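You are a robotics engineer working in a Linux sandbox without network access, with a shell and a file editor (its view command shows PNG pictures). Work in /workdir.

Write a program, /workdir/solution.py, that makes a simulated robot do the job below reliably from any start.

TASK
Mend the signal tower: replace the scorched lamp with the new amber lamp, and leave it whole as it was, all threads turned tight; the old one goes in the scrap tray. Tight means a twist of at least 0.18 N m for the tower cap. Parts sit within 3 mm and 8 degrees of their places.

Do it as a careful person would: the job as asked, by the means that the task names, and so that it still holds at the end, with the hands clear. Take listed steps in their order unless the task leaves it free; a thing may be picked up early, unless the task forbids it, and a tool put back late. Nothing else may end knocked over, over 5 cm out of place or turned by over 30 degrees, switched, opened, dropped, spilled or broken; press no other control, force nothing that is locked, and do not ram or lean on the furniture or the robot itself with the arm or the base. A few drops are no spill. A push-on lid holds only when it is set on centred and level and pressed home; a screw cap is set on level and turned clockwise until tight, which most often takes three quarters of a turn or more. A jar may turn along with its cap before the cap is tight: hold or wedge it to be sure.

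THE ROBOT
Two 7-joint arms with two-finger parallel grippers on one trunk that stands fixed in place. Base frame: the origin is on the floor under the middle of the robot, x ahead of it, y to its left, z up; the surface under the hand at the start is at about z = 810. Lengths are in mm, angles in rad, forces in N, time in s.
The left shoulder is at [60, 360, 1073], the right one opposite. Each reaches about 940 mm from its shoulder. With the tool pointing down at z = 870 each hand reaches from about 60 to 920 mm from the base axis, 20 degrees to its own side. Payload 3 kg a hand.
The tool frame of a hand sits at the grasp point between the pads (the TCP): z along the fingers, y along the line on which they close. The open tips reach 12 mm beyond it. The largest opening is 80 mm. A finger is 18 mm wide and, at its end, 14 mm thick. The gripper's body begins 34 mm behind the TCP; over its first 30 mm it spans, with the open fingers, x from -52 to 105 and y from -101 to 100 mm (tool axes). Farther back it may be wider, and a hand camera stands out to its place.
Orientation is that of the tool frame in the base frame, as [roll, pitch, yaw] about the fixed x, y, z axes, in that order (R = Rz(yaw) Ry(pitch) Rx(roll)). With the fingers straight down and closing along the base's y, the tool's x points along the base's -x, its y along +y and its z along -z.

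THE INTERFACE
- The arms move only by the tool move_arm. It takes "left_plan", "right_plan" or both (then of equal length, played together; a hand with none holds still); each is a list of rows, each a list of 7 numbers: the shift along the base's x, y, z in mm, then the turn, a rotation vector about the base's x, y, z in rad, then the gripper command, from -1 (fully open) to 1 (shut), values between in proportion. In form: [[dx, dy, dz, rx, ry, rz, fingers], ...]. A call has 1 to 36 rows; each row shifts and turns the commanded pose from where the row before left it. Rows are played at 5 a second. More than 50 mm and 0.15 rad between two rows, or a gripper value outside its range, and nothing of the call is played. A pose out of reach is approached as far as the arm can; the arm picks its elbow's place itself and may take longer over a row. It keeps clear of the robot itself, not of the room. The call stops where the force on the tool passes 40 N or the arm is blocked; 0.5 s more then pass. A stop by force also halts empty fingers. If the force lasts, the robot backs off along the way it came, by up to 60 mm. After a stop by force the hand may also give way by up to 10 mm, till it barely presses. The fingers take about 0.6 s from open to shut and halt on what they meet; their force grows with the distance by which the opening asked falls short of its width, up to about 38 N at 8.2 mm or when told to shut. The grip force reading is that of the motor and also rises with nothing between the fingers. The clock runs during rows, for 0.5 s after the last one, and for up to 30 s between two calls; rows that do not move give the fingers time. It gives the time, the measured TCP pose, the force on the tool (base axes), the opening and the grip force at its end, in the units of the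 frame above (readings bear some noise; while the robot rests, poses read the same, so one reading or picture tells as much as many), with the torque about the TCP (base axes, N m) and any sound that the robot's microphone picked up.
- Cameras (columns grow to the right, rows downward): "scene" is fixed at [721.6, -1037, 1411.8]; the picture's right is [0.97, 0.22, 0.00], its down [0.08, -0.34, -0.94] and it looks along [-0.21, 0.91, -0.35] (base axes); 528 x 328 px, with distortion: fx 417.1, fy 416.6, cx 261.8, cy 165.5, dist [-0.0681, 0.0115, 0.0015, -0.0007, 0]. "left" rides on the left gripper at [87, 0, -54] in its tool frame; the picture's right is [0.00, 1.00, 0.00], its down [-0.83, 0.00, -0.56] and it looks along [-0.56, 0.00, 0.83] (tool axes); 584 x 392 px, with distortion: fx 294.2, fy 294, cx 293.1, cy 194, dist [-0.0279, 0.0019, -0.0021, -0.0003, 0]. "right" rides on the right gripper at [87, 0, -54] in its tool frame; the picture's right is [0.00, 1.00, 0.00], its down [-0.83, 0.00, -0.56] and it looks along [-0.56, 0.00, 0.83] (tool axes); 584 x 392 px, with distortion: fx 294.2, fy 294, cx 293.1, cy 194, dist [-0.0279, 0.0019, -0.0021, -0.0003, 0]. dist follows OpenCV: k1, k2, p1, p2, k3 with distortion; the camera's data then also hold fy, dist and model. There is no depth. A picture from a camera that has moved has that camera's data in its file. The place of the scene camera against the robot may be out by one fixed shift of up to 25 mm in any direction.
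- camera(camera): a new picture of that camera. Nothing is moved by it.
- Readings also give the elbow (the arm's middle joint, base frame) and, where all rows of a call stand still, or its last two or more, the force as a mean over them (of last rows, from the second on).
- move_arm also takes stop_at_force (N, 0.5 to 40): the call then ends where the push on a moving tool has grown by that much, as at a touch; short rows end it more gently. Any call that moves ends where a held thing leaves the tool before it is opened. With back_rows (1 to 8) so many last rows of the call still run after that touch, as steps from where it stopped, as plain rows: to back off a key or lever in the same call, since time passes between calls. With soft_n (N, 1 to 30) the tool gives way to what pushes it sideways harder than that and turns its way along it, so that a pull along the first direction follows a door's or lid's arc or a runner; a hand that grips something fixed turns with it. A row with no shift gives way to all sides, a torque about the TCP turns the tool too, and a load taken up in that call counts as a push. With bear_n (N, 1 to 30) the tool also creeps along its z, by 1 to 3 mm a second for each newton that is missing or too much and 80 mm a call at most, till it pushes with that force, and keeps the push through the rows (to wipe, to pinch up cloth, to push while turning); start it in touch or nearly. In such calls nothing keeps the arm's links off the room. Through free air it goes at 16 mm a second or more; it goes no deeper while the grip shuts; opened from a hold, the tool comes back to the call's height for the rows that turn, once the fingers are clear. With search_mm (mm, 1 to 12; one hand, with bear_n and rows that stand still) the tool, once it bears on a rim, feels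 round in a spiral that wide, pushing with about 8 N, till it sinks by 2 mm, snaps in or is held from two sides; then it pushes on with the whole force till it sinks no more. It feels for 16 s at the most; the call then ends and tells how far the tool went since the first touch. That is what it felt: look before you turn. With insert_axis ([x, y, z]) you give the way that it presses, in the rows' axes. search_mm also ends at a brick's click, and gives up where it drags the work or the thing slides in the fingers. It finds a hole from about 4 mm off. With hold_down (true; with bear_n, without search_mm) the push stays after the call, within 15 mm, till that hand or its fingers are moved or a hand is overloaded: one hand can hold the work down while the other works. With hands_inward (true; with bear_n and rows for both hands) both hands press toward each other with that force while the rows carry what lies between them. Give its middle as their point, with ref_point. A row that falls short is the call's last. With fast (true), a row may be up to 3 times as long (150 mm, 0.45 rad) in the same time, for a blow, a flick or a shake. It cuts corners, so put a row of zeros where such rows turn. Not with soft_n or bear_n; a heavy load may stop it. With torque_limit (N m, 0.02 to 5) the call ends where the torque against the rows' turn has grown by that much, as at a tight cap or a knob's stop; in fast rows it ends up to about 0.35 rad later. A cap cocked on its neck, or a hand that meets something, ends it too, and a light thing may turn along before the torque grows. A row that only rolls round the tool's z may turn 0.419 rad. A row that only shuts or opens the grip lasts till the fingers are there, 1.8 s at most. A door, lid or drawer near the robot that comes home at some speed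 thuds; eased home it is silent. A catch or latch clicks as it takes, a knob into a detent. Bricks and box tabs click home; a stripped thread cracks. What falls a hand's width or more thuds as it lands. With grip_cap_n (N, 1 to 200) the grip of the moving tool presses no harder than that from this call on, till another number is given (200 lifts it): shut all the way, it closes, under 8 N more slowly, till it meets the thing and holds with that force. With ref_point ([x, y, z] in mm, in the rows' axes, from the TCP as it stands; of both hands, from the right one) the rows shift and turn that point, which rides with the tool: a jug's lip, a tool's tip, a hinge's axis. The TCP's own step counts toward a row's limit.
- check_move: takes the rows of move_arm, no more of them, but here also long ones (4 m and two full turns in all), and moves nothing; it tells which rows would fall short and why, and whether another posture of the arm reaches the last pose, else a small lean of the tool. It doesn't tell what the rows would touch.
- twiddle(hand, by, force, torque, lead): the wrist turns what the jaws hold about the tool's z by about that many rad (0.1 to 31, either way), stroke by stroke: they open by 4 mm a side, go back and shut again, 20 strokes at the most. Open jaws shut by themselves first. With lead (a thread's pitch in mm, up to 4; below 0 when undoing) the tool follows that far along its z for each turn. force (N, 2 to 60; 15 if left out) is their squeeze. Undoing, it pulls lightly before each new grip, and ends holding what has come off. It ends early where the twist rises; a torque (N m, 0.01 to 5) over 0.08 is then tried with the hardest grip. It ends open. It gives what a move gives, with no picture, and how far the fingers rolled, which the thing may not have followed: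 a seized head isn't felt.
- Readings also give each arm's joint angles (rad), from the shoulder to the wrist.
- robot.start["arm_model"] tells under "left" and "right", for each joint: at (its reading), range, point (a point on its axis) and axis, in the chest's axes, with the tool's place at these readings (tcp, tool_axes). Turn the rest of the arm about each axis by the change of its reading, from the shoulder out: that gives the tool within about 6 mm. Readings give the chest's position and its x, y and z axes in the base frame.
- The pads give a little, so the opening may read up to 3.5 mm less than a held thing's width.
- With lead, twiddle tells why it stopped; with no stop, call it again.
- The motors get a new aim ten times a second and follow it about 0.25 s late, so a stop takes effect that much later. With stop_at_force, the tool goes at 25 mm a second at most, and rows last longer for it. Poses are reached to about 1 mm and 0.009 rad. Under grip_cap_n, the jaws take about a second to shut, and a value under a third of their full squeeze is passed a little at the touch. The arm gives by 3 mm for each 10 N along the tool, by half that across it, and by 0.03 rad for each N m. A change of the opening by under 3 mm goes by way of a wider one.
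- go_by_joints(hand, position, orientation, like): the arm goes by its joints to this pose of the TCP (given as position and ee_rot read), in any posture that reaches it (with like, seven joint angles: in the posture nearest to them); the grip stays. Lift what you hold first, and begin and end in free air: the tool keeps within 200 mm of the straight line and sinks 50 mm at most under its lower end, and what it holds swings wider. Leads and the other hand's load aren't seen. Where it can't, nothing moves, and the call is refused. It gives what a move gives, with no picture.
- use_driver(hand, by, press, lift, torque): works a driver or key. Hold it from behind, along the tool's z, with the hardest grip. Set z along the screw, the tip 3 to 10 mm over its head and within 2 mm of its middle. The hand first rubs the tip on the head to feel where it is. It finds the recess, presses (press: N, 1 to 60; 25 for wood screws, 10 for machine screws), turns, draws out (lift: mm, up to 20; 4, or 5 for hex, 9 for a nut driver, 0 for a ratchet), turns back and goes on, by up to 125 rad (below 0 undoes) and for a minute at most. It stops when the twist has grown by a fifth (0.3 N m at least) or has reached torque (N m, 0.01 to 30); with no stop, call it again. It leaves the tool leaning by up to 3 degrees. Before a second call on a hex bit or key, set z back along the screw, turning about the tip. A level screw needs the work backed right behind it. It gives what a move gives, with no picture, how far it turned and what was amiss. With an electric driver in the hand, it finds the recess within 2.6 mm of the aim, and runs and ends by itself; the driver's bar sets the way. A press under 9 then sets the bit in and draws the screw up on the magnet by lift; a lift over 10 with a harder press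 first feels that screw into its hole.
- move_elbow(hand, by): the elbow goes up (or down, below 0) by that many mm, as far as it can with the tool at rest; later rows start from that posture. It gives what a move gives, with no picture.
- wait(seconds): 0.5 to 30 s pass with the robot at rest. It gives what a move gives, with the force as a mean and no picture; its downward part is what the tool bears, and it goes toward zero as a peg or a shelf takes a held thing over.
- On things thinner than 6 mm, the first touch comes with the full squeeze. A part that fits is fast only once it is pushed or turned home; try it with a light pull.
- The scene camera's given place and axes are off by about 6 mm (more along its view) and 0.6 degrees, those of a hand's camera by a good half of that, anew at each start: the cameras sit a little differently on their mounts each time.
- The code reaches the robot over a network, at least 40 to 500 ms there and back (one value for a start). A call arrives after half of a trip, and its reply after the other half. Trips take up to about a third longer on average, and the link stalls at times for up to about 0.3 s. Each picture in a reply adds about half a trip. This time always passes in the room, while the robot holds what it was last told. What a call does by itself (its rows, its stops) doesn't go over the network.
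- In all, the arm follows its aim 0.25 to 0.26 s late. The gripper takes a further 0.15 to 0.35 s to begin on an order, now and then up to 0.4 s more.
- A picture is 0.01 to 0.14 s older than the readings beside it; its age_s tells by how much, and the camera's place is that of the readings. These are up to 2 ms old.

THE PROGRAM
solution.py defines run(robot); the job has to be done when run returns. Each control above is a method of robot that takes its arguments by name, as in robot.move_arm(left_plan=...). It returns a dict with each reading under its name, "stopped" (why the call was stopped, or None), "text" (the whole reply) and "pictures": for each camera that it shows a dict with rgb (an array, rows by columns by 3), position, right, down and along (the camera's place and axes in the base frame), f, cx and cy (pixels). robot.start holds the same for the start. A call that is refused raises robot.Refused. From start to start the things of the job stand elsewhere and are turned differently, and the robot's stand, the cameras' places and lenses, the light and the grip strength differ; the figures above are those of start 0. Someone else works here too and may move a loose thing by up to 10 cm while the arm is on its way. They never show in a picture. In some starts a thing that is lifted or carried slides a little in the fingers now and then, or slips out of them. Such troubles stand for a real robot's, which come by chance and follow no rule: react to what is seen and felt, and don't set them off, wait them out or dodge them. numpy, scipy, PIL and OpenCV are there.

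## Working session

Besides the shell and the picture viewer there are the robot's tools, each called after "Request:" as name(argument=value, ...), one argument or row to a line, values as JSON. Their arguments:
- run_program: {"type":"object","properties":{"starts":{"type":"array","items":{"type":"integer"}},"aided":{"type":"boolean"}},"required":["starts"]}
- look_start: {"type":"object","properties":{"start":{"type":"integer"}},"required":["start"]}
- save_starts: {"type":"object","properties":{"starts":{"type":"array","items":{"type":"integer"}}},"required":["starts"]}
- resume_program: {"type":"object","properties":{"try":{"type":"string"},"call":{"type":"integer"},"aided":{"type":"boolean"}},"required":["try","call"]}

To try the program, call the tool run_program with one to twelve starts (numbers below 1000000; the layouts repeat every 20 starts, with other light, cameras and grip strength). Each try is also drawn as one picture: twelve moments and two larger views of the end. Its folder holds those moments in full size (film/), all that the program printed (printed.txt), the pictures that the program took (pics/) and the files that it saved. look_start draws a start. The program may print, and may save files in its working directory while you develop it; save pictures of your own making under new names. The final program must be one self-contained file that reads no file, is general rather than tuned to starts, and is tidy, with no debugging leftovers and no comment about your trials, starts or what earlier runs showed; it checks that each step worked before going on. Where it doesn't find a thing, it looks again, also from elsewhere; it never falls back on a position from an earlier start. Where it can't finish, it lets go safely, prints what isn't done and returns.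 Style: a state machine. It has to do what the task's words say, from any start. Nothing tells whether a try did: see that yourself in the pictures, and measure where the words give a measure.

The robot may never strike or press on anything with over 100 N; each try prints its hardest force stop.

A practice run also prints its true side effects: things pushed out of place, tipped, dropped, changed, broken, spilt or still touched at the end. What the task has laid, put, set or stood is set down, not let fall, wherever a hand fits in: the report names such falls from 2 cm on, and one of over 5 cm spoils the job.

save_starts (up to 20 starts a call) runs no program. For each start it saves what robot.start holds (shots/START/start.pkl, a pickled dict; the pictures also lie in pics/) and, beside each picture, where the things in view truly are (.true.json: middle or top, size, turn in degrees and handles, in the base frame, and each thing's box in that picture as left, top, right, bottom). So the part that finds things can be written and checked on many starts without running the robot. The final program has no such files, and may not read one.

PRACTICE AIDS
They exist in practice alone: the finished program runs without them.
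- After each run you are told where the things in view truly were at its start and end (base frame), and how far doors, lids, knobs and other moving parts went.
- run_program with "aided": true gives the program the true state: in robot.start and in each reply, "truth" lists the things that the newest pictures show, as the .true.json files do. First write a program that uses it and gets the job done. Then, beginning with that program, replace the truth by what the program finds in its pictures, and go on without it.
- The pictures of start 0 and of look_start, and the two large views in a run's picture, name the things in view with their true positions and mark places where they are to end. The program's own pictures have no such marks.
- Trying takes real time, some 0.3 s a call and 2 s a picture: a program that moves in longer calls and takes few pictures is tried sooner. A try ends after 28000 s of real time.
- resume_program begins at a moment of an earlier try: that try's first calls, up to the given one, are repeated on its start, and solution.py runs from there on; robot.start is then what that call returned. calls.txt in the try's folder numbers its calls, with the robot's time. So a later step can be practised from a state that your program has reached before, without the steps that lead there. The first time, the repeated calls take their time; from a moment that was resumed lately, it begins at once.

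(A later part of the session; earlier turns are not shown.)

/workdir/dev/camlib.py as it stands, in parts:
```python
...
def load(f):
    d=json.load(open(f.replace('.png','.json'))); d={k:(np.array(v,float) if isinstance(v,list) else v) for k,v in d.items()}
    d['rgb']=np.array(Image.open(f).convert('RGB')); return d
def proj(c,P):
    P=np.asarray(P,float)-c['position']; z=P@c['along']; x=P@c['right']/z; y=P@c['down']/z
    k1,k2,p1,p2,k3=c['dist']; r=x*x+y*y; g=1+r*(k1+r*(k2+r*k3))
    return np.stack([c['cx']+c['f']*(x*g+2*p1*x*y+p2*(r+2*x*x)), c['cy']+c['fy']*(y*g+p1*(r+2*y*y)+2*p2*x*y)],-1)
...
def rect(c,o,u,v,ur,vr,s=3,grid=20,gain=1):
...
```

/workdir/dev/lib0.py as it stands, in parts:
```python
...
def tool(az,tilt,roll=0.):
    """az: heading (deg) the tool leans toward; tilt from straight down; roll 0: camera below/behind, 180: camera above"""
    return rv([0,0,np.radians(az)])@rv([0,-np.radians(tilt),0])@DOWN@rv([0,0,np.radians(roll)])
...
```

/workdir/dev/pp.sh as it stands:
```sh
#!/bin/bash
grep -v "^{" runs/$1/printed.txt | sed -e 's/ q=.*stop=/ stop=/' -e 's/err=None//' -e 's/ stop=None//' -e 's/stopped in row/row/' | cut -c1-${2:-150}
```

Request:
run_program(
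  starts=[0],
  aided=true,
)

```text
start 0: the program ran to its end; ended at 28 s after 37 calls; force stops 0; side effects: none; picture: runs/007_start0/film.png
truly, at the start (base frame, mm): blue lamp middle [580.0, 80.0, 916.0], turned -90.0 degrees; green lamp middle [580.0, 80.0, 954.0], turned -90.0 degrees; amber lamp middle [638.0, 248.0, 831.0], turned -41.0 degrees; red lamp middle [580.0, 80.0, 1030.0], turned -90.0 degrees; tower cap middle [580.0, 80.0, 1059.0], turned -90.0 degrees; scorched lamp middle [580.0, 80.0, 992.0], turned -90.0 degrees; scrap tray top [600.0, -150.0, 814.0], turned -93.0 degrees; near mouse wheel middle [800.0, 214.0, 1142.0], turned to 0.0 degrees (shut 0.0, open 360.0); near mouse middle [818.0, 237.0, 1137.0], turned -128.0 degrees; near computer button middle [758.0, 208.0, 1048.0], slid to -0.0 (shut 0.0, open 2.0); scrap tray middle [600.0, -150.0, 825.0], turned -93.0 degrees; stabiliser button middle [789.0, 346.0, 879.0], slid to -0.0 (shut 0.0, open 2.0); signal tower base middle [580.0, 80.0, 937.0], turned -90.0 degrees
truly, at the end (base frame, mm): blue lamp middle [580.0, 80.0, 916.0], turned -90.0 degrees; green lamp middle [580.0, 80.0, 954.0], turned -90.0 degrees; amber lamp middle [638.0, 248.0, 831.0], turned -41.0 degrees; red lamp middle [580.0, 80.0, 1030.0], turned -91.0 degrees; tower cap middle [580.0, 80.0, 1059.0], turned -120.0 degrees; scorched lamp middle [580.0, 80.0, 992.0], turned -90.0 degrees; scrap tray top [600.0, -150.0, 814.0], turned -93.0 degrees; near computer button middle [758.0, 208.0, 1048.0], slid to -0.0 (shut 0.0, open 2.0); near mouse wheel middle [800.0, 214.0, 1142.0], turned to 0.0 degrees (shut 0.0, open 360.0); near mouse middle [818.0, 237.0, 1137.0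], turned -128.0 degrees; signal tower base middle [580.0, 80.0, 937.0], turned -90.0 degrees; scrap tray middle [600.0, -150.0, 825.0], turned -93.0 degrees; stabiliser button middle [789.0, 346.0, 879.0], slid to -0.0 (shut 0.0, open 2.0); microfibre cloth middle [503.0, -441.0, 829.0]
truly, parts that move: near mouse wheel turns from 0 (shut) to 360 (open) degrees: 0 at the start, 0 to 0 on the way, 0 at the end; near computer button slides from 0 (shut) to 2 (open) mm: -0 at the start, -0 to -0 on the way, -0 at the end; stabiliser button slides from 0 (shut) to 2 (open) mm: -0 at the start, -0 to -0 on the way, -0 at the end
01, 0.21] w=49.3 gf=38.5 q=[0.25, 0.14, 0.257, 1.92, -0.042, 1.089, 0.55] stop=None
       [('tower cap', -88.0, [580.0, 80.0, 1059.0]), ('signal tower base', -90.0, [580.0, 80.0, 937.0])]
tight 177 left t=19.5 pos=[579.5, 80.0, 1061.9] err=None F=[-1.0, -1.5, -0.2] M=[0.2, 0.07, 0.21] w=49.3 gf=38.0 q=[0.246, 0.14, 0.262, 1.922, -0.042, 1.087, 0.469] stop=None
       [('tower cap', -93.0, [580.0, 80.0, 1059.0]), ('signal tower base', -90.0, [580.0, 80.0, 937.0])]
tight 172 left t=20.6 pos=[579.5, 80.1, 1061.8] err=None F=[-3.5, -0.6, 0.5] M=[0.34, 0.06, 0.19] w=49.3 gf=38.2 q=[0.241, 0.14, 0.265, 1.922, -0.044, 1.087, 0.391] stop=None
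       [('tower cap', -97.0, [580.0, 80.0, 1059.0]), ('signal tower base', -90.0, [580.0, 80.0, 937.0])]
tight 168 left t=21.7 pos=[579.4, 80.2, 1061.8] err=None F=[-0.3, -0.4, 0.1] M=[0.29, 0.01, 0.24] w=49.3 gf=37.8 q=[0.237, 0.138, 0.271, 1.923, -0.044, 1.086, 0.311] stop=None
       [('tower cap', -102.0, [580.0, 80.0, 1059.0]), ('signal tower base', -90.0, [580.0, 80.0, 937.0])]
tight 163 left t=22.7 pos=[579.4, 80.2, 1061.8] err=None F=[0.5, 0.0, 0.3] M=[0.02, 0.02, 0.32] w=49.3 gf=37.9 q=[0.232, 0.138, 0.274, 1.923, -0.044, 1.086, 0.236] stop=None
       [('tower cap', -106.0, [580.0, 80.0, 1059.0]), ('signal tower base', -90.0, [580.0, 80.0, 937.0])]
tight 159 left t=23.8 pos=[579.5, 80.2, 1061.8] err=None F=[-0.6, 0.3, 0.3] M=[0.05, -0.03, 0.4] w=49.3 gf=37.9 q=[0.229, 0.138, 0.278, 1.923, -0.045, 1.084, 0.157] stop=None
       [('tower cap', -111.0, [580.0, 80.0, 1059.0]), ('signal tower base', -90.0, [580.0, 80.0, 937.0])]
tight 155 left t=24.9 pos=[579.5, 80.3, 1061.8] err=None F=[0.5, -0.9, 0.1] M=[-0.02, 0.06, 0.5] w=49.3 gf=38.0 q=[0.225, 0.138, 0.283, 1.923, -0.045, 1.084, 0.08] stop=None
       [('tower cap', -115.0, [580.0, 80.0, 1059.0]), ('signal tower base', -90.0, [580.0, 80.0, 937.0])]
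tight 150 left t=25.9 pos=[579.5, 80.3, 1061.8] err=None F=[0.1, -0.7, 0.4] M=[-0.01, 0.02, 0.72] w=49.3 gf=38.4 q=[0.22, 0.138, 0.286, 1.923, -0.047, 1.084, 0.009] stop=None
       [('tower cap', -119.0, [580.0, 80.0, 1059.0]), ('signal tower base', -90.0, [580.0, 80.0, 937.0])]
grip left t=27.2 pos=[579.5, 80.4, 1061.8] err=None F=[0.2, -0.4, 0.2] M=[0.03, 0.02, -0.01] w=79.9 gf=0.1 q=[0.218, 0.138, 0.288, 1.923, -0.047, 1.084, -0.017] stop=None
go left t=28.2 pos=[580.0, 80.0, 1149.8] err=[ 0.   0.  -0.2] F=[0.5, 0.2, -0.3] M=[0.0, 0.02, 0.01] w=79.9 gf=0.0 q=[0.218, 0.093, 0.29, 1.756, -0.03, 1.295, -0.03] stop=None
```

```bash
cd /workdir; dev/pp.sh 007_start0 130 | tail -42
```

```text
go right t=1.6 pos=[450.1, -299.4, 1250.8] err=[0.1 0.6 0.8] F=[0.3, 0.0, 0.4] M=[-0.05, 0.01, 0.0] w=80.0 gf=0.1
go left t=3.4 pos=[579.5, 79.9, 1149.9] err=[-0.5 -0.1 -0.1] F=[0.0, 0.4, 0.1] M=[-0.02, 0.0, 0.02] w=80.2 gf=0.3
go left t=4.1 pos=[580.3, 80.1, 1150.3] err=[0.3 0.1 0.3] F=[0.0, -0.5, -0.9] M=[-0.02, 0.0, -0.01] w=80.2 gf=0.0
go left t=5.2 pos=[579.8, 79.5, 1061.9] err=[-0.2 -0.5 -0.1] F=[-0.2, 0.6, -0.3] M=[-0.01, 0.03, -0.01] w=80.2 gf=0.1
go left t=6.0 pos=[579.6, 79.6, 1062.0] err=[-0.4 -0.4  0. ] F=[-0.1, 0.0, 0.3] M=[0.0, 0.02, 0.01] w=80.2 gf=0.1
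grip left t=7.9 pos=[579.4, 79.9, 1061.9]  F=[-0.8, -0.1, 0.2] M=[-0.02, -0.02, -0.02] w=49.3 gf=38.1
undo left t=10.1 pos=[579.9, 79.3, 1062.1]  F=[-1.8, -3.2, -0.6] M=[0.03, -0.04, -0.03] w=49.3 gf=37.7
   T {'name': 'tower cap', 'centre': [580.0, 80.0, 1059.0], 'yaw': -21.0, 'tilt': 0, 'foot_top_z': [1047.0, 1071.0]}
   T {'name': 'signal tower base', 'centre': [580.0, 80.0, 937.0], 'yaw': -90.0, 'tilt': 0, 'foot_top_z': [810.0, 1063.0]}
do left t=12.1 pos=[579.6, 79.6, 1062.0]  F=[0.4, -0.7, -0.3] M=[0.02, 0.03, 0.03] w=49.3 gf=38.4
tight -156 left t=13.1 pos=[579.6, 79.6, 1062.0]  F=[-4.6, -0.3, 0.2] M=[0.0, -0.03, 0.1] w=49.3 gf=37.8
       [('tower cap', -66.0, [580.0, 80.0, 1059.0]), ('signal tower base', -90.0, [580.0, 80.0, 937.0])]
tight -161 left t=14.2 pos=[579.6, 79.7, 1062.0]  F=[-3.6, -0.5, 0.5] M=[-0.06, -0.04, 0.13] w=49.3 gf=38.0
       [('tower cap', -71.0, [580.0, 80.0, 1059.0]), ('signal tower base', -90.0, [580.0, 80.0, 937.0])]
tight -165 left t=15.2 pos=[579.5, 79.8, 1062.0]  F=[-3.0, 0.5, 0.6] M=[0.03, -0.04, 0.08] w=49.3 gf=37.5
       [('tower cap', -75.0, [580.0, 80.0, 1059.0]), ('signal tower base', -90.0, [580.0, 80.0, 937.0])]
tight -170 left t=16.3 pos=[579.5, 79.8, 1062.0]  F=[-3.2, 0.8, 1.0] M=[0.31, 0.03, 0.12] w=49.3 gf=37.8
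       [('tower cap', -80.0, [580.0, 80.0, 1059.0]), ('signal tower base', -90.0, [580.0, 80.0, 937.0])]
tight -174 left t=17.4 pos=[579.5, 79.9, 1061.9]  F=[-2.7, -0.5, 0.9] M=[0.25, 0.02, 0.12] w=49.3 gf=37.7
       [('tower cap', -84.0, [580.0, 80.0, 1059.0]), ('signal tower base', -90.0, [580.0, 80.0, 937.0])]
tight -178 left t=18.4 pos=[579.6, 80.0, 1061.9]  F=[-2.4, -1.5, -0.5] M=[0.29, -0.01, 0.21] w=49.3 gf=38.5
       [('tower cap', -88.0, [580.0, 80.0, 1059.0]), ('signal tower base', -90.0, [580.0, 80.0, 937.0])]
tight 177 left t=19.5 pos=[579.5, 80.0, 1061.9]  F=[-1.0, -1.5, -0.2] M=[0.2, 0.07, 0.21] w=49.3 gf=38.0
       [('tower cap', -93.0, [580.0, 80.0, 1059.0]), ('signal tower base', -90.0, [580.0, 80.0, 937.0])]
tight 172 left t=20.6 pos=[579.5, 80.1, 1061.8]  F=[-3.5, -0.6, 0.5] M=[0.34, 0.06, 0.19] w=49.3 gf=38.2
       [('tower cap', -97.0, [580.0, 80.0, 1059.0]), ('signal tower base', -90.0, [580.0, 80.0, 937.0])]
tight 168 left t=21.7 pos=[579.4, 80.2, 1061.8]  F=[-0.3, -0.4, 0.1] M=[0.29, 0.01, 0.24] w=49.3 gf=37.8
       [('tower cap', -102.0, [580.0, 80.0, 1059.0]), ('signal tower base', -90.0, [580.0, 80.0, 937.0])]
tight 163 left t=22.7 pos=[579.4, 80.2, 1061.8]  F=[0.5, 0.0, 0.3] M=[0.02, 0.02, 0.32] w=49.3 gf=37.9
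       [('tower cap', -106.0, [580.0, 80.0, 1059.0]), ('signal tower base', -90.0, [580.0, 80.0, 937.0])]
tight 159 left t=23.8 pos=[579.5, 80.2, 1061.8]  F=[-0.6, 0.3, 0.3] M=[0.05, -0.03, 0.4] w=49.3 gf=37.9
       [('tower cap', -111.0, [580.0, 80.0, 1059.0]), ('signal tower base', -90.0, [580.0, 80.0, 937.0])]
tight 155 left t=24.9 pos=[579.5, 80.3, 1061.8]  F=[0.5, -0.9, 0.1] M=[-0.02, 0.06, 0.5] w=49.3 gf=38.0
       [('tower cap', -115.0, [580.0, 80.0, 1059.0]), ('signal tower base', -90.0, [580.0, 80.0, 937.0])]
tight 150 left t=25.9 pos=[579.5, 80.3, 1061.8]  F=[0.1, -0.7, 0.4] M=[-0.01, 0.02, 0.72] w=49.3 gf=38.4
       [('tower cap', -119.0, [580.0, 80.0, 1059.0]), ('signal tower base', -90.0, [580.0, 80.0, 937.0])]
grip left t=27.2 pos=[579.5, 80.4, 1061.8]  F=[0.2, -0.4, 0.2] M=[0.03, 0.02, -0.01] w=79.9 gf=0.1
go left t=28.2 pos=[580.0, 80.0, 1149.8] err=[ 0.   0.  -0.2] F=[0.5, 0.2, -0.3] M=[0.0, 0.02, 0.01] w=79.9 gf=0.0
```

```bash
cd /workdir; mkdir -p src; cat > src/10_geom.py <<'E'
# ---------------------------------------------------------------- geometry

UP = np.array([0.0, 0.0, 1.0])


def unit(v):
    v = np.asarray(v, float)
    return v / np.maximum(np.linalg.norm(v, axis=-1, keepdims=True), 1e-9)


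def turn(rotvec):
    return Rotation.from_rotvec(rotvec).as_matrix()


def turn_between(a, b):
    """Rotation vector that takes orientation a to orientation b."""
    return Rotation.from_matrix(b @ np.swapaxes(a, -1, -2)).as_rotvec()


def square_to(axis):
    """Two unit vectors at right angles to the axis and to each other."""
    u = unit(np.cross(axis, [0.0, 1.0, 0.0] if abs(axis[1]) < 0.9 else [1.0, 0.0, 0.0]))
    return u, np.cross(axis, u)


def tool_frame(heading, tilt):
    """Tool with its jaws level and its camera toward `heading`, leaning away from it by `tilt` (degrees)."""
    h, t = np.broadcast_arrays(np.radians(heading), np.radians(tilt))
    x = np.stack([np.cos(t) * np.cos(h), np.cos(t) * np.sin(h), np.sin(t)], -1)
    z = np.stack([np.sin(t) * np.cos(h), np.sin(t) * np.sin(h), -np.cos(t)], -1)
    return np.stack([x, np.cross(z, x), z], -1)


def bar(a, b, radius):
    """A row of balls (x, y, z, radius) from a to b."""
    a, b = np.asarray(a, float), np.asarray(b, float)
    n = int(np.ceil(np.linalg.norm(b - a) / max(0.7 * radius, 7.0))) + 1
    return np.column_stack([np.linspace(a, b, n), np.full(n, float(radius))])


def hand_balls(opening):
    """The gripper with its camera, as balls in the tool frame."""
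    bars = [bar((0, -84, z), (0, 84, z), 21) for z in (-58, -86)]
    bars += [bar((x, -94, -44), (x, 94, -44), 8) for x in (-12, 12)]
    bars += [bar((-43, -6, z), (-43, 6, z), 11) for z in (-55, -67, -78)]
    bars += [bar((28, 0, -98), (80, 0, -74), 7), bar((89, -4, -68), (89, 4, -68), 19)]
    bars += [bar((0, -100, -112), (0, 100, -112), 12)]
    for side in (-1, 1):
        y = side * opening / 2
        bars += [bar((x, y + side * 7, 4), (x, y + side * 7, -4), 7) for x in (-3.5, 3.5)]
        bars += [bar((0, y + side * 11, -13), (0, y + side * 16, -30), 10)]
    return np.vstack(bars)


class Arm:
    """Kinematics of one arm for many postures at once, and the balls that cover its links."""

    def __init__(self, model, chest, chest_axes):
        axes = np.array(chest_axes, float)
        self.rest = np.array(model["at"])
        self.low, self.high = np.array(model["range"]).T
        self.points = np.array(model["point"]) @ axes + chest
        self.axes = unit(np.array(model["axis"]) @ axes)
        self.tcp = np.array(model["tcp"]) @ axes + chest
        self.tool = Rotation.from_matrix((np.array(model["tool_axes"]) @ axes).T).as_matrix()
        self.shoulder = self.points[0]
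        self.cross = np.array([np.cross(np.eye(3), a) for a in self.axes])
        elbow, wrist, side = self.points[3], self.points[5], -self.axes[5]
        fore = self.axes[4] * np.sign(self.axes[4] @ (wrist - elbow))
        x, y, z = self.tool.T
        self.link_balls = {
            2: bar(self.shoulder, self.points[2], 62),
            3: np.vstack([bar(elbow - 55 * self.axes[3], elbow + 55 * self.axes[3], 60),
                          bar(elbow, wrist - 290 * fore, 60)]),
            4: np.vstack([bar(wrist - 290 * fore, wrist - 215 * fore + 10 * side, 58),
                          bar(wrist - 190 * fore + 40 * side, wrist - 130 * fore + 75 * side, 38),
                          bar(wrist - 130 * fore + 80 * side, wrist - 40 * fore + 88 * side, 36),
                          bar(wrist + 40 * side, wrist + 78 * side, 53)]),
            5: np.vstack([bar(wrist - 5 * side, wrist + 10 * side, 51),
                          bar(self.tcp - 250 * z, self.tcp - 190 * z, 47),
                          bar(wrist, self.tcp - 215 * z, 46)]),
            6: np.vstack([bar(self.tcp - 170 * z, self.tcp - 135 * z, 46),
                          bar(self.tcp - 135 * z + 35 * y, self.tcp - 133 * z + 66 * y, 25)]),
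        }

    def links(self, q):
        """Rotation and shift of each link from where it stands at the rest readings."""
        angle = np.atleast_2d(q) - self.rest
        rot, shift, out = np.eye(3), np.zeros(3), []
        for j, k in enumerate(self.cross):
            a = angle[:, j, None, None]
            step = np.eye(3) + np.sin(a) * k + (1 - np.cos(a)) * (k @ k)
            shift = shift + (rot @ (self.points[j] - step @ self.points[j])[..., None])[..., 0]
            rot = rot @ step
            out.append((rot, shift))
        return out

    def pose(self, q):
        rot, shift = self.links(q)[6]
        return rot @ self.tcp + shift, rot @ self.tool

    def solve(self, position, orientation, seed, rounds=40):
        """Postures near the seeds that reach the poses, and which of them do."""
        q = np.array(np.atleast_2d(seed), float)
        for i in range(rounds + 1):
            links = self.links(q)
            tcp = links[6][0] @ self.tcp + links[6][1]
            miss = np.hstack([(position - tcp) / 300, turn_between(links[6][0] @ self.tool, orientation)])
            size = np.linalg.norm(miss, axis=1)
            if i == rounds or size.max() < 5e-4:
                return q, size < 3e-3
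            axes = np.stack([r @ a for (r, _), a in zip(links, self.axes)], 1)
            points = np.stack([r @ p + s for (r, s), p in zip(links, self.points)], 1)
            jac = np.concatenate([np.cross(axes, tcp[:, None] - points) / 300, axes], 2)
            miss *= np.minimum(1, 0.5 / np.maximum(size, 1e-9))[:, None]
            normal = np.swapaxes(jac, 1, 2) @ jac + 2e-3 * np.eye(6)
            step = (jac @ np.linalg.solve(normal, miss[..., None]))[..., 0]
            q = np.clip(q + step, self.low + JOINT_MARGIN, self.high - JOINT_MARGIN)

    def balls(self, q, in_tool):
        """Centres and radii of the arm's balls and of `in_tool`, and which belong to the wrist or the hand."""
        links = self.links(q)
        groups = list(self.link_balls.items())
        groups.append((6, np.column_stack([in_tool[:, :3] @ self.tool.T + self.tcp, in_tool[:, 3]])))
        centres = [b[:, :3] @ np.swapaxes(links[j][0], 1, 2) + links[j][1][:, None] for j, b in groups]
        radii = np.concatenate([b[:, 3] for _, b in groups])
        outer = np.concatenate([np.full(len(b), j >= 4) for j, b in groups])
        return np.concatenate(centres, 1), radii, outer
E
cat > dev/t.py <<'E'
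import sys,re,pickle; sys.path.insert(0,'dev')
from camlib import *
from scipy.spatial.transform import Rotation
JOINT_MARGIN=0.1
exec(open('src/10_geom.py').read())
d=pickle.load(open('shots/0/start.pkl','rb'))
A={h:Arm(d['arm_model'][h],np.array(d['chest position']),d['chest axes']) for h in('left','right')}
E=[]
for r in ['002','004','005','006']:
  for l in open(f'runs/{r}_start0/printed.txt'):
    m=re.match(r'\w+ (left|right) t=\S+ pos=(\[.*?\]).* q=(\[.*?\])',l)
    if m: E.append(A[m[1]].pose(eval(m[3]))[0][0]-eval(m[2]))
E=np.array(E); print(E.mean(0),E.std(0),abs(E).max(0),len(E))
def over(f,qs,sc=2):
    c=load(f); im=cv2.resize(c['rgb'],None,fx=sc,fy=sc,interpolation=cv2.INTER_CUBIC); m=np.zeros(im.shape[:2],np.uint8)
    for h,q in qs:
        C,r,o=A[h].balls(np.array(q),hand_balls(80))
        for p,rr in zip(C[0],r):
            dd=p-c['position']; D=np.linalg.norm(dd); 
            if dd@c['along']<0.5*D: continue
            u,v=square_to(dd/D); a=np.linspace(0,6.28,24)[:,None]
            uv=proj(c,p+rr*D/np.sqrt(D*D-rr*rr)*(np.cos(a)*u+np.sin(a)*v))
            cv2.fillConvexPoly(m,((uv+.5)*sc).astype(np.int32),1)
    cs,_=cv2.findContours(m,cv2.RETR_LIST,cv2.CHAIN_APPROX_NONE); cv2.drawContours(im,cs,-1,(255,0,0),1); return im
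a=over('runs/002_start0/pics/010_right.png',[('left',[-0.084, -0.372, 0.368, 2.025, 0.129, 1.47, 1.819])])[150:,400:]
b=over('runs/002_start0/pics/007_right.png',[('left',[0.148, -0.354, 0.178, 2.032, 0.059, 1.459, 0.309])])[150:,400:]
d3=pickle.load(open('shots/3/start.pkl','rb'))
c=over('runs/005_start0/pics/144_scene.png',[('left',[0.499, -0.106, -0.003, 2.457, 0.086, 0.005, -3.218]),('right',[0.279, -0.506, -0.093, 2.11, -0.045, 1.536, 0.201])])[:634,:768]
e=over('runs/002_start0/pics/008_scene.png',[('right',[0.859, -0.513, -0.511, 2.178, 0.735, 1.127, -1.447])])[:634,:768]
Image.fromarray(np.vstack([np.hstack([a,b]),np.hstack([c,e])])).save('dev/m.png')
E
python3 dev/t.py
```

```text
[-0.00031546 -0.08673433  0.0382054 ] [0.30351736 0.42403631 0.42359842] [0.9234969  1.24080782 1.2976556 ] 145
```

View /workdir/dev/m.png

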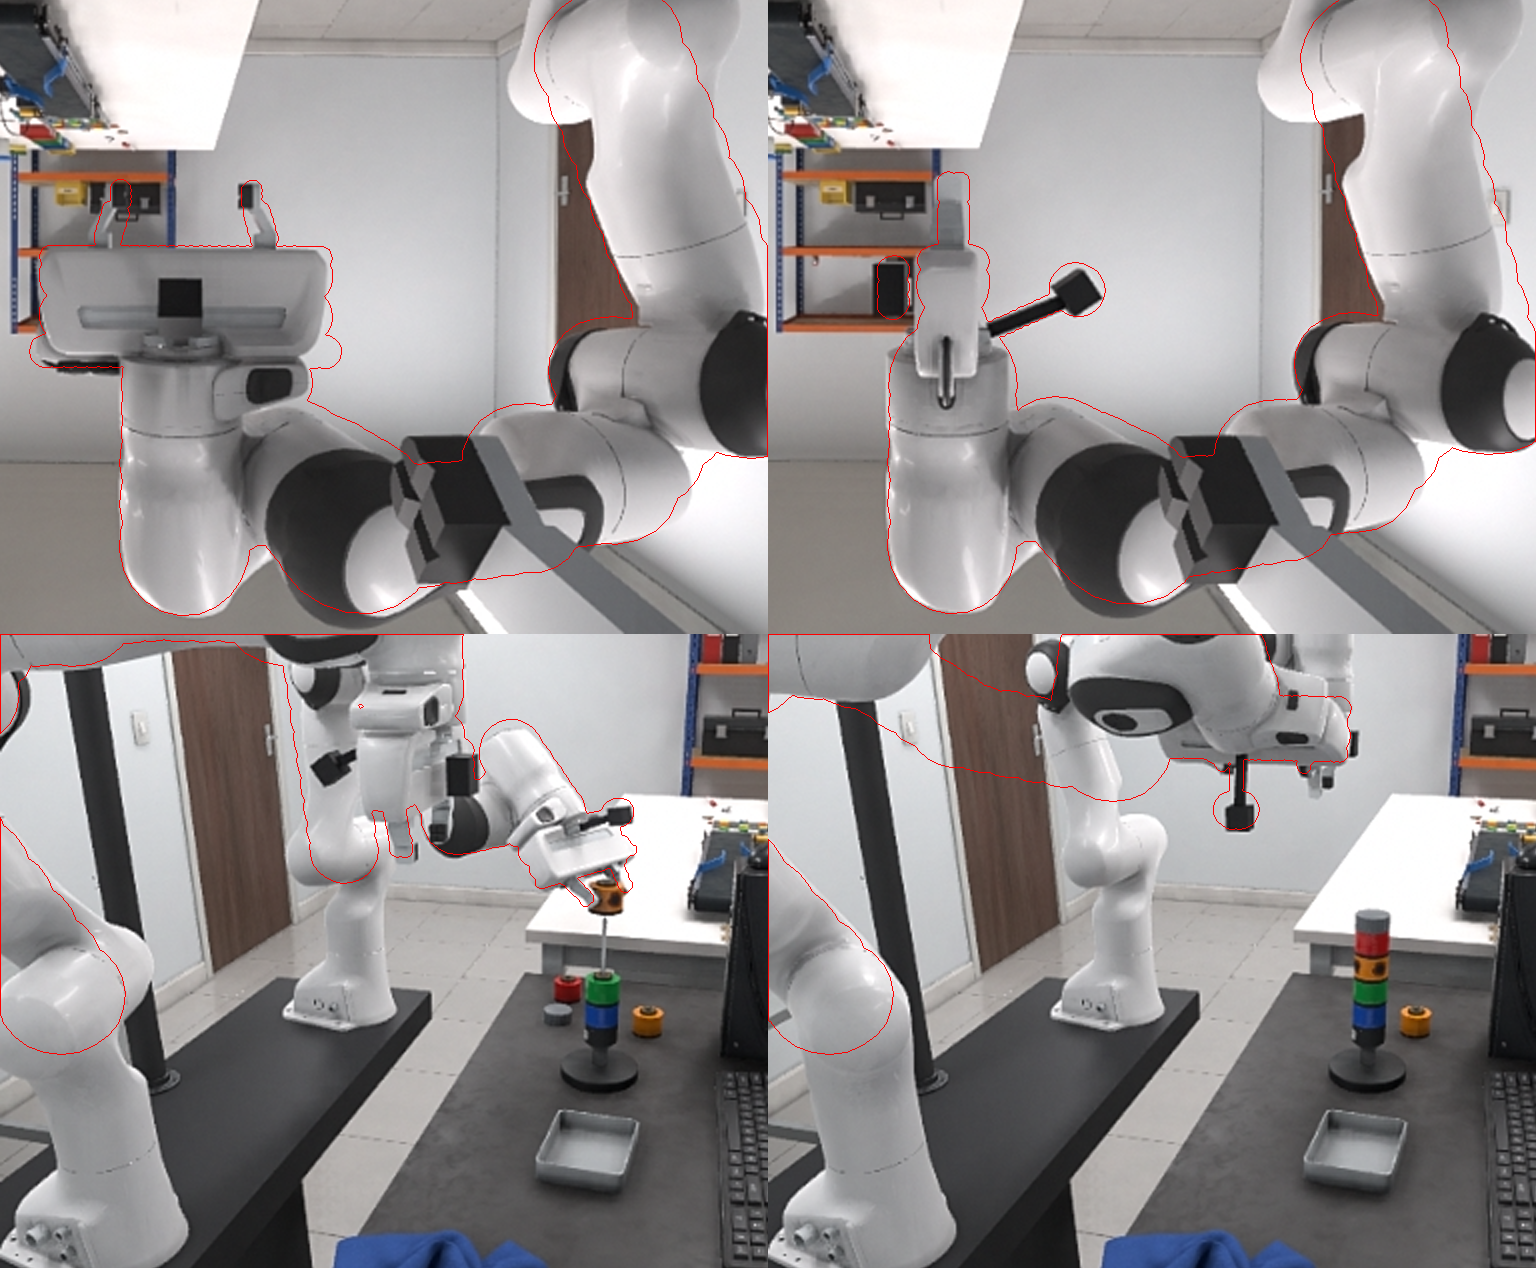

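```bash
cd /workdir; cat > dev/t2.py <<'E'
exec(open('dev/t.py').read().split("a=over(")[0])
ims=[]
for s in (2,7,8,16):
    d=pickle.load(open(f'shots/{s}/start.pkl','rb'))
    A={h:Arm(d['arm_model'][h],np.array(d['chest position']),d['chest axes']) for h in('left','right')}
    ims.append(over(f'shots/{s}/pics/000_scene.png',[('right',d['right_joint angles'])])[:330,:800])
Image.fromarray(np.vstack([np.hstack(ims[:2]),np.hstack(ims[2:])])).save('dev/m.png')
E
python3 dev/t2.py
```

```text
[-0.00031546 -0.08673433  0.0382054 ] [0.30351736 0.42403631 0.42359842] [0.9234969  1.24080782 1.2976556 ] 145
```

View /workdir/dev/m.png

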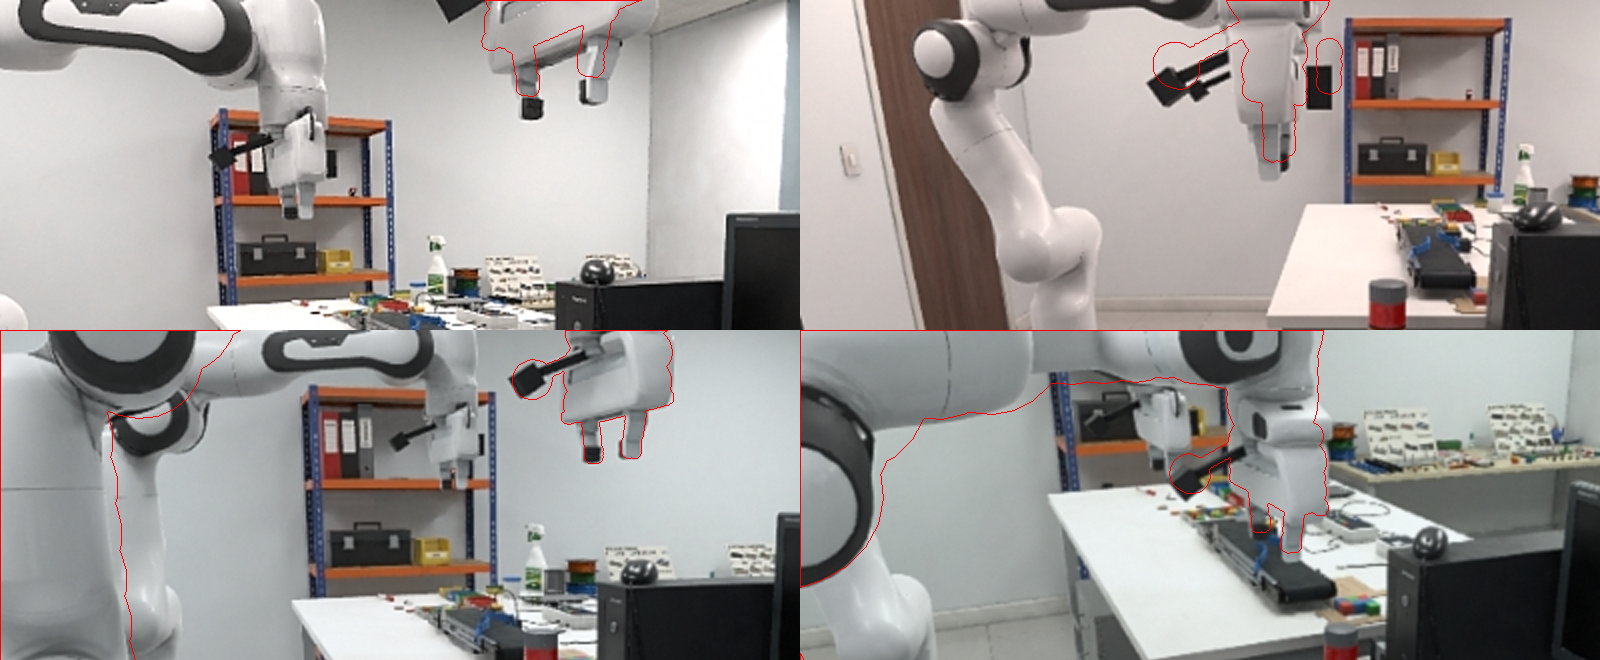

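```bash
cd /workdir; python3 - <<'E'
s=open('src/10_geom.py').read()
s=s.replace("""        elbow, wrist, side = self.points[3], self.points[5], -self.axes[5]
""","""        outward = np.sign(self.shoulder[1])
        elbow, wrist, side = self.points[3], self.points[5], -outward * self.axes[5]
""").replace("""        x, y, z = self.tool.T
""","""        y, z = outward * self.tool[:, 1], self.tool[:, 2]
""")
open('src/10_geom.py','w').write(s)
E
cat > dev/t3.py <<'E'
import sys,re,pickle,json,time; sys.path.insert(0,'dev')
import numpy as np
from scipy.spatial.transform import Rotation
JOINT_MARGIN=0.1
exec(open('src/10_geom.py').read())
def cyl(C,xy,r,z0,z1):
    a=np.hypot(C[...,0]-xy[0],C[...,1]-xy[1])-r; b=np.maximum(z0-C[...,2],C[...,2]-z1)
    return np.hypot(np.maximum(a,0),np.maximum(b,0))+np.minimum(np.maximum(a,b),0)
def box(C,lo,hi):
    d=np.maximum(np.array(lo)-C,C-np.array(hi)); return np.linalg.norm(np.maximum(d,0),axis=-1)+np.minimum(d.max(-1),0)
for s in [1,3,4,5,6,11,12,14,15,19,0,9,13]:
    d=pickle.load(open(f'shots/{s}/start.pkl','rb'))
    T={t['name']:t for t in json.load(open(f'shots/{s}/pics/000_left.true.json'))['things'] if 'box' in t}
    t=np.array(T['blue lamp']['centre'])*[1,1,0]; a=np.array(T['amber lamp']['centre']); a[2]=810+29
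    print(s,(a-t)[:2])
    for h in ('left','right'):
        A=Arm(d['arm_model'][h],np.array(d['chest position']),d['chest axes'])
        H,TT,SW=[x.ravel() for x in np.meshgrid(np.arange(-180,180,7.5),[-30,-20,-10,0,10,20,30,45,55],[-1,-.5,0,.5,1])]
        R=tool_frame(H,TT); o=np.sign(A.shoulder[1])
        az=np.arctan2(*(a-A.shoulder)[1::-1])
        seed=np.tile([0,0.5,0,1.8,0,1.0,0],(len(H),1)).astype(float)
        seed[:,0]=-o*az-SW; seed[:,2]=SW*1.3; seed[:,6]=(o*(np.radians(H)-az-np.pi)+0.8+np.pi)%(2*np.pi)-np.pi-0.8
        q,ok=A.solve(a,R,seed)
        C,r,outer=A.balls(q,hand_balls(68))
        base=np.minimum.reduce([cyl(C,t,60,810,826),cyl(C,t,25,810,976),cyl(C,t,3,810,1064),box(C,t+[178,98,810],t+[650,198,1156]),box(C,t+[209,215,810],t+[500,320,910]),box(C,t+[-35,-295,810],t+[75,-165,840])])
        out=[]
        for kz in (836,1200):
            cl=(np.minimum(base,box(C,t+[175,-410,810],t+[320,30,kz]))-r).min(1); cl=np.minimum(cl,(C[...,2]-810-r).min(1)+10); cl[~ok]=-99
            i=cl.argmax(); m=np.where(TT==45,cl,-99); j=m.argmax()
            out.append(f'best {cl[i]:.0f} h{H[i]:.0f} t{TT[i]} sw{SW[i]} n>8:{(cl>8).sum()} | t45: {m[j]:.0f} h{H[j]:.0f}')
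        print('   ',h,'  ||  '.join(out))
E
time python3 dev/t3.py
```

```text
1 [ 60. 104.]
    left best 28 h60 t0 sw1.0 n>8:403 | t45: 25 h-75  ||  best 28 h45 t0 sw1.0 n>8:403 | t45: 25 h-75
    right best 2 h22 t30 sw0.5 n>8:0 | t45: -12 h30  ||  best 2 h22 t30 sw0.5 n>8:0 | t45: -12 h30
3 [-91. -27.]
    left best 27 h-165 t-20 sw0.5 n>8:341 | t45: 27 h8  ||  best 27 h-165 t-20 sw0.5 n>8:341 | t45: 27 h8
    right best 27 h-172 t-20 sw-0.5 n>8:362 | t45: 27 h22  ||  best 27 h-172 t-20 sw-0.5 n>8:362 | t45: 27 h22
4 [36. 90.]
    left best 27 h60 t-10 sw0.0 n>8:314 | t45: 21 h-90  ||  best 27 h60 t-10 sw0.0 n>8:314 | t45: 21 h-90
    right best 16 h98 t-10 sw-1.0 n>8:27 | t45: 2 h-52  ||  best 16 h98 t-10 sw-1.0 n>8:27 | t45: 2 h-52
5 [94. 29.]
    left best 14 h-8 t-20 sw-1.0 n>8:6 | t45: -6 h-75  ||  best 10 h158 t-10 sw1.0 n>8:1 | t45: -6 h-75
    right best 1 h112 t55 sw0.0 n>8:0 | t45: -1 h112  ||  best -7 h-120 t-20 sw1.0 n>8:0 | t45: -30 h-8
6 [77. 59.]
    left best 11 h-105 t20 sw0.5 n>8:8 | t45: 1 h-75  ||  best 8 h-180 t-10 sw0.0 n>8:3 | t45: 1 h-75
    right best -16 h0 t30 sw0.0 n>8:0 | t45: -32 h8  ||  best -16 h0 t30 sw0.0 n>8:0 | t45: -32 h8
11 [-19. 100.]
    left best 27 h90 t-10 sw1.0 n>8:578 | t45: 27 h-98  ||  best 27 h90 t-10 sw1.0 n>8:578 | t45: 27 h-98
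    right best 27 h105 t-10 sw-1.0 n>8:405 | t45: 27 h-75  ||  best 27 h105 t-10 sw-1.0 n>8:405 | t45: 27 h-75
12 [ 66. -71.]
    left best 5 h0 t10 sw-1.0 n>8:0 | t45: 1 h52  ||  best 5 h0 t10 sw-1.0 n>8:0 | t45: 1 h52
    right best 27 h-52 t-10 sw1.0 n>8:192 | t45: 19 h112  ||  best 18 h-45 t0 sw1.0 n>8:21 | t45: 6 h82
14 [-50. -84.]
    left best 27 h-128 t-10 sw-1.0 n>8:336 | t45: 20 h75  ||  best 27 h-128 t-10 sw-1.0 n>8:336 | t45: 20 h75
    right best 27 h-128 t-10 sw0.5 n>8:362 | t45: 20 h75  ||  best 27 h-128 t-10 sw0.5 n>8:362 | t45: 20 h75
15 [-51.  81.]
    left best 27 h112 t-20 sw1.0 n>8:336 | t45: 27 h-68  ||  best 27 h112 t-20 sw1.0 n>8:336 | t45: 27 h-68
    right best 27 h128 t-20 sw-1.0 n>8:333 | t45: 27 h-68  ||  best 27 h128 t-20 sw-1.0 n>8:333 | t45: 27 h-68
19 [ 29. 120.]
    left best 28 h60 t0 sw0.0 n>8:904 | t45: 27 h-90  ||  best 28 h60 t0 sw0.0 n>8:904 | t45: 27 h-90
    right best 28 h-150 t0 sw-1.0 n>8:519 | t45: 27 h-60  ||  best 28 h-150 t0 sw-1.0 n>8:519 | t45: 27 h-60
0 [ 58. 168.]
    left best 28 h-165 t0 sw-0.5 n>8:1153 | t45: 27 h-75  ||  best 28 h-165 t0 sw-0.5 n>8:1153 | t45: 27 h-75
    right best 27 h30 t10 sw-1.0 n>8:267 | t45: 27 h-22  ||  best 27 h30 t10 sw-1.0 n>8:267 | t45: 27 h-22
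9 [ 49. 175.]
    left best 28 h-30 t0 sw-1.0 n>8:1434 | t45: 27 h8  ||  best 28 h-30 t0 sw-1.0 n>8:1434 | t45: 27 h8
    right best 28 h-142 t0 sw-1.0 n>8:865 | t45: 27 h-30  ||  best 28 h-142 t0 sw-1.0 n>8:865 | t45: 27 h-30
13 [ 48. 199.]
    left best 28 h-75 t0 sw0.5 n>8:1493 | t45: 27 h-75  ||  best 28 h-75 t0 sw0.5 n>8:1493 | t45: 27 h-75
    right best 27 h30 t45 sw-1.0 n>8:52 | t45: 27 h30  ||  best 27 h30 t45 sw-1.0 n>8:52 | t45: 27 h30
real	0m33.071s
user	0m32.676s
sys	0m0.549s
```

```bash
cd /workdir; cat > dev/t4.py <<'E'
import sys; sys.path.insert(0,'dev')
from camlib import *
a=rect(load('runs/005_start0/pics/141_left.png'),[580.5,80,1127],[1,0,0],[0,1,0],(-32,32),(-32,32),10,5)
c=load('runs/003_start0/pics/008_left.png')
# unwrap the near side of the tower: plane x = 555 along the centre line
b=rect(c,[555,80,0],[0,1,0],[0,0,1],(-20,20),(860,1073),3,10)
s=load('shots/11/pics/000_scene.png'); d=np.array([630,-20,0])-s['position']*[1,1,0]; d/=np.linalg.norm(d)
e=rect(s,[630,-20,0],[d[1],-d[0],0],[0,0,1],(-90,90),(770,1090),2,10,1.6)
M=np.zeros((640,640+120+360,3),np.uint8); M[:,:640]=a; M[:b.shape[0],640:760]=b; M[:,760:]=e
Image.fromarray(M).resize((1568,896),Image.BICUBIC).save('dev/m.png')
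E
python3 dev/t4.py
```

```text
(no output)
```

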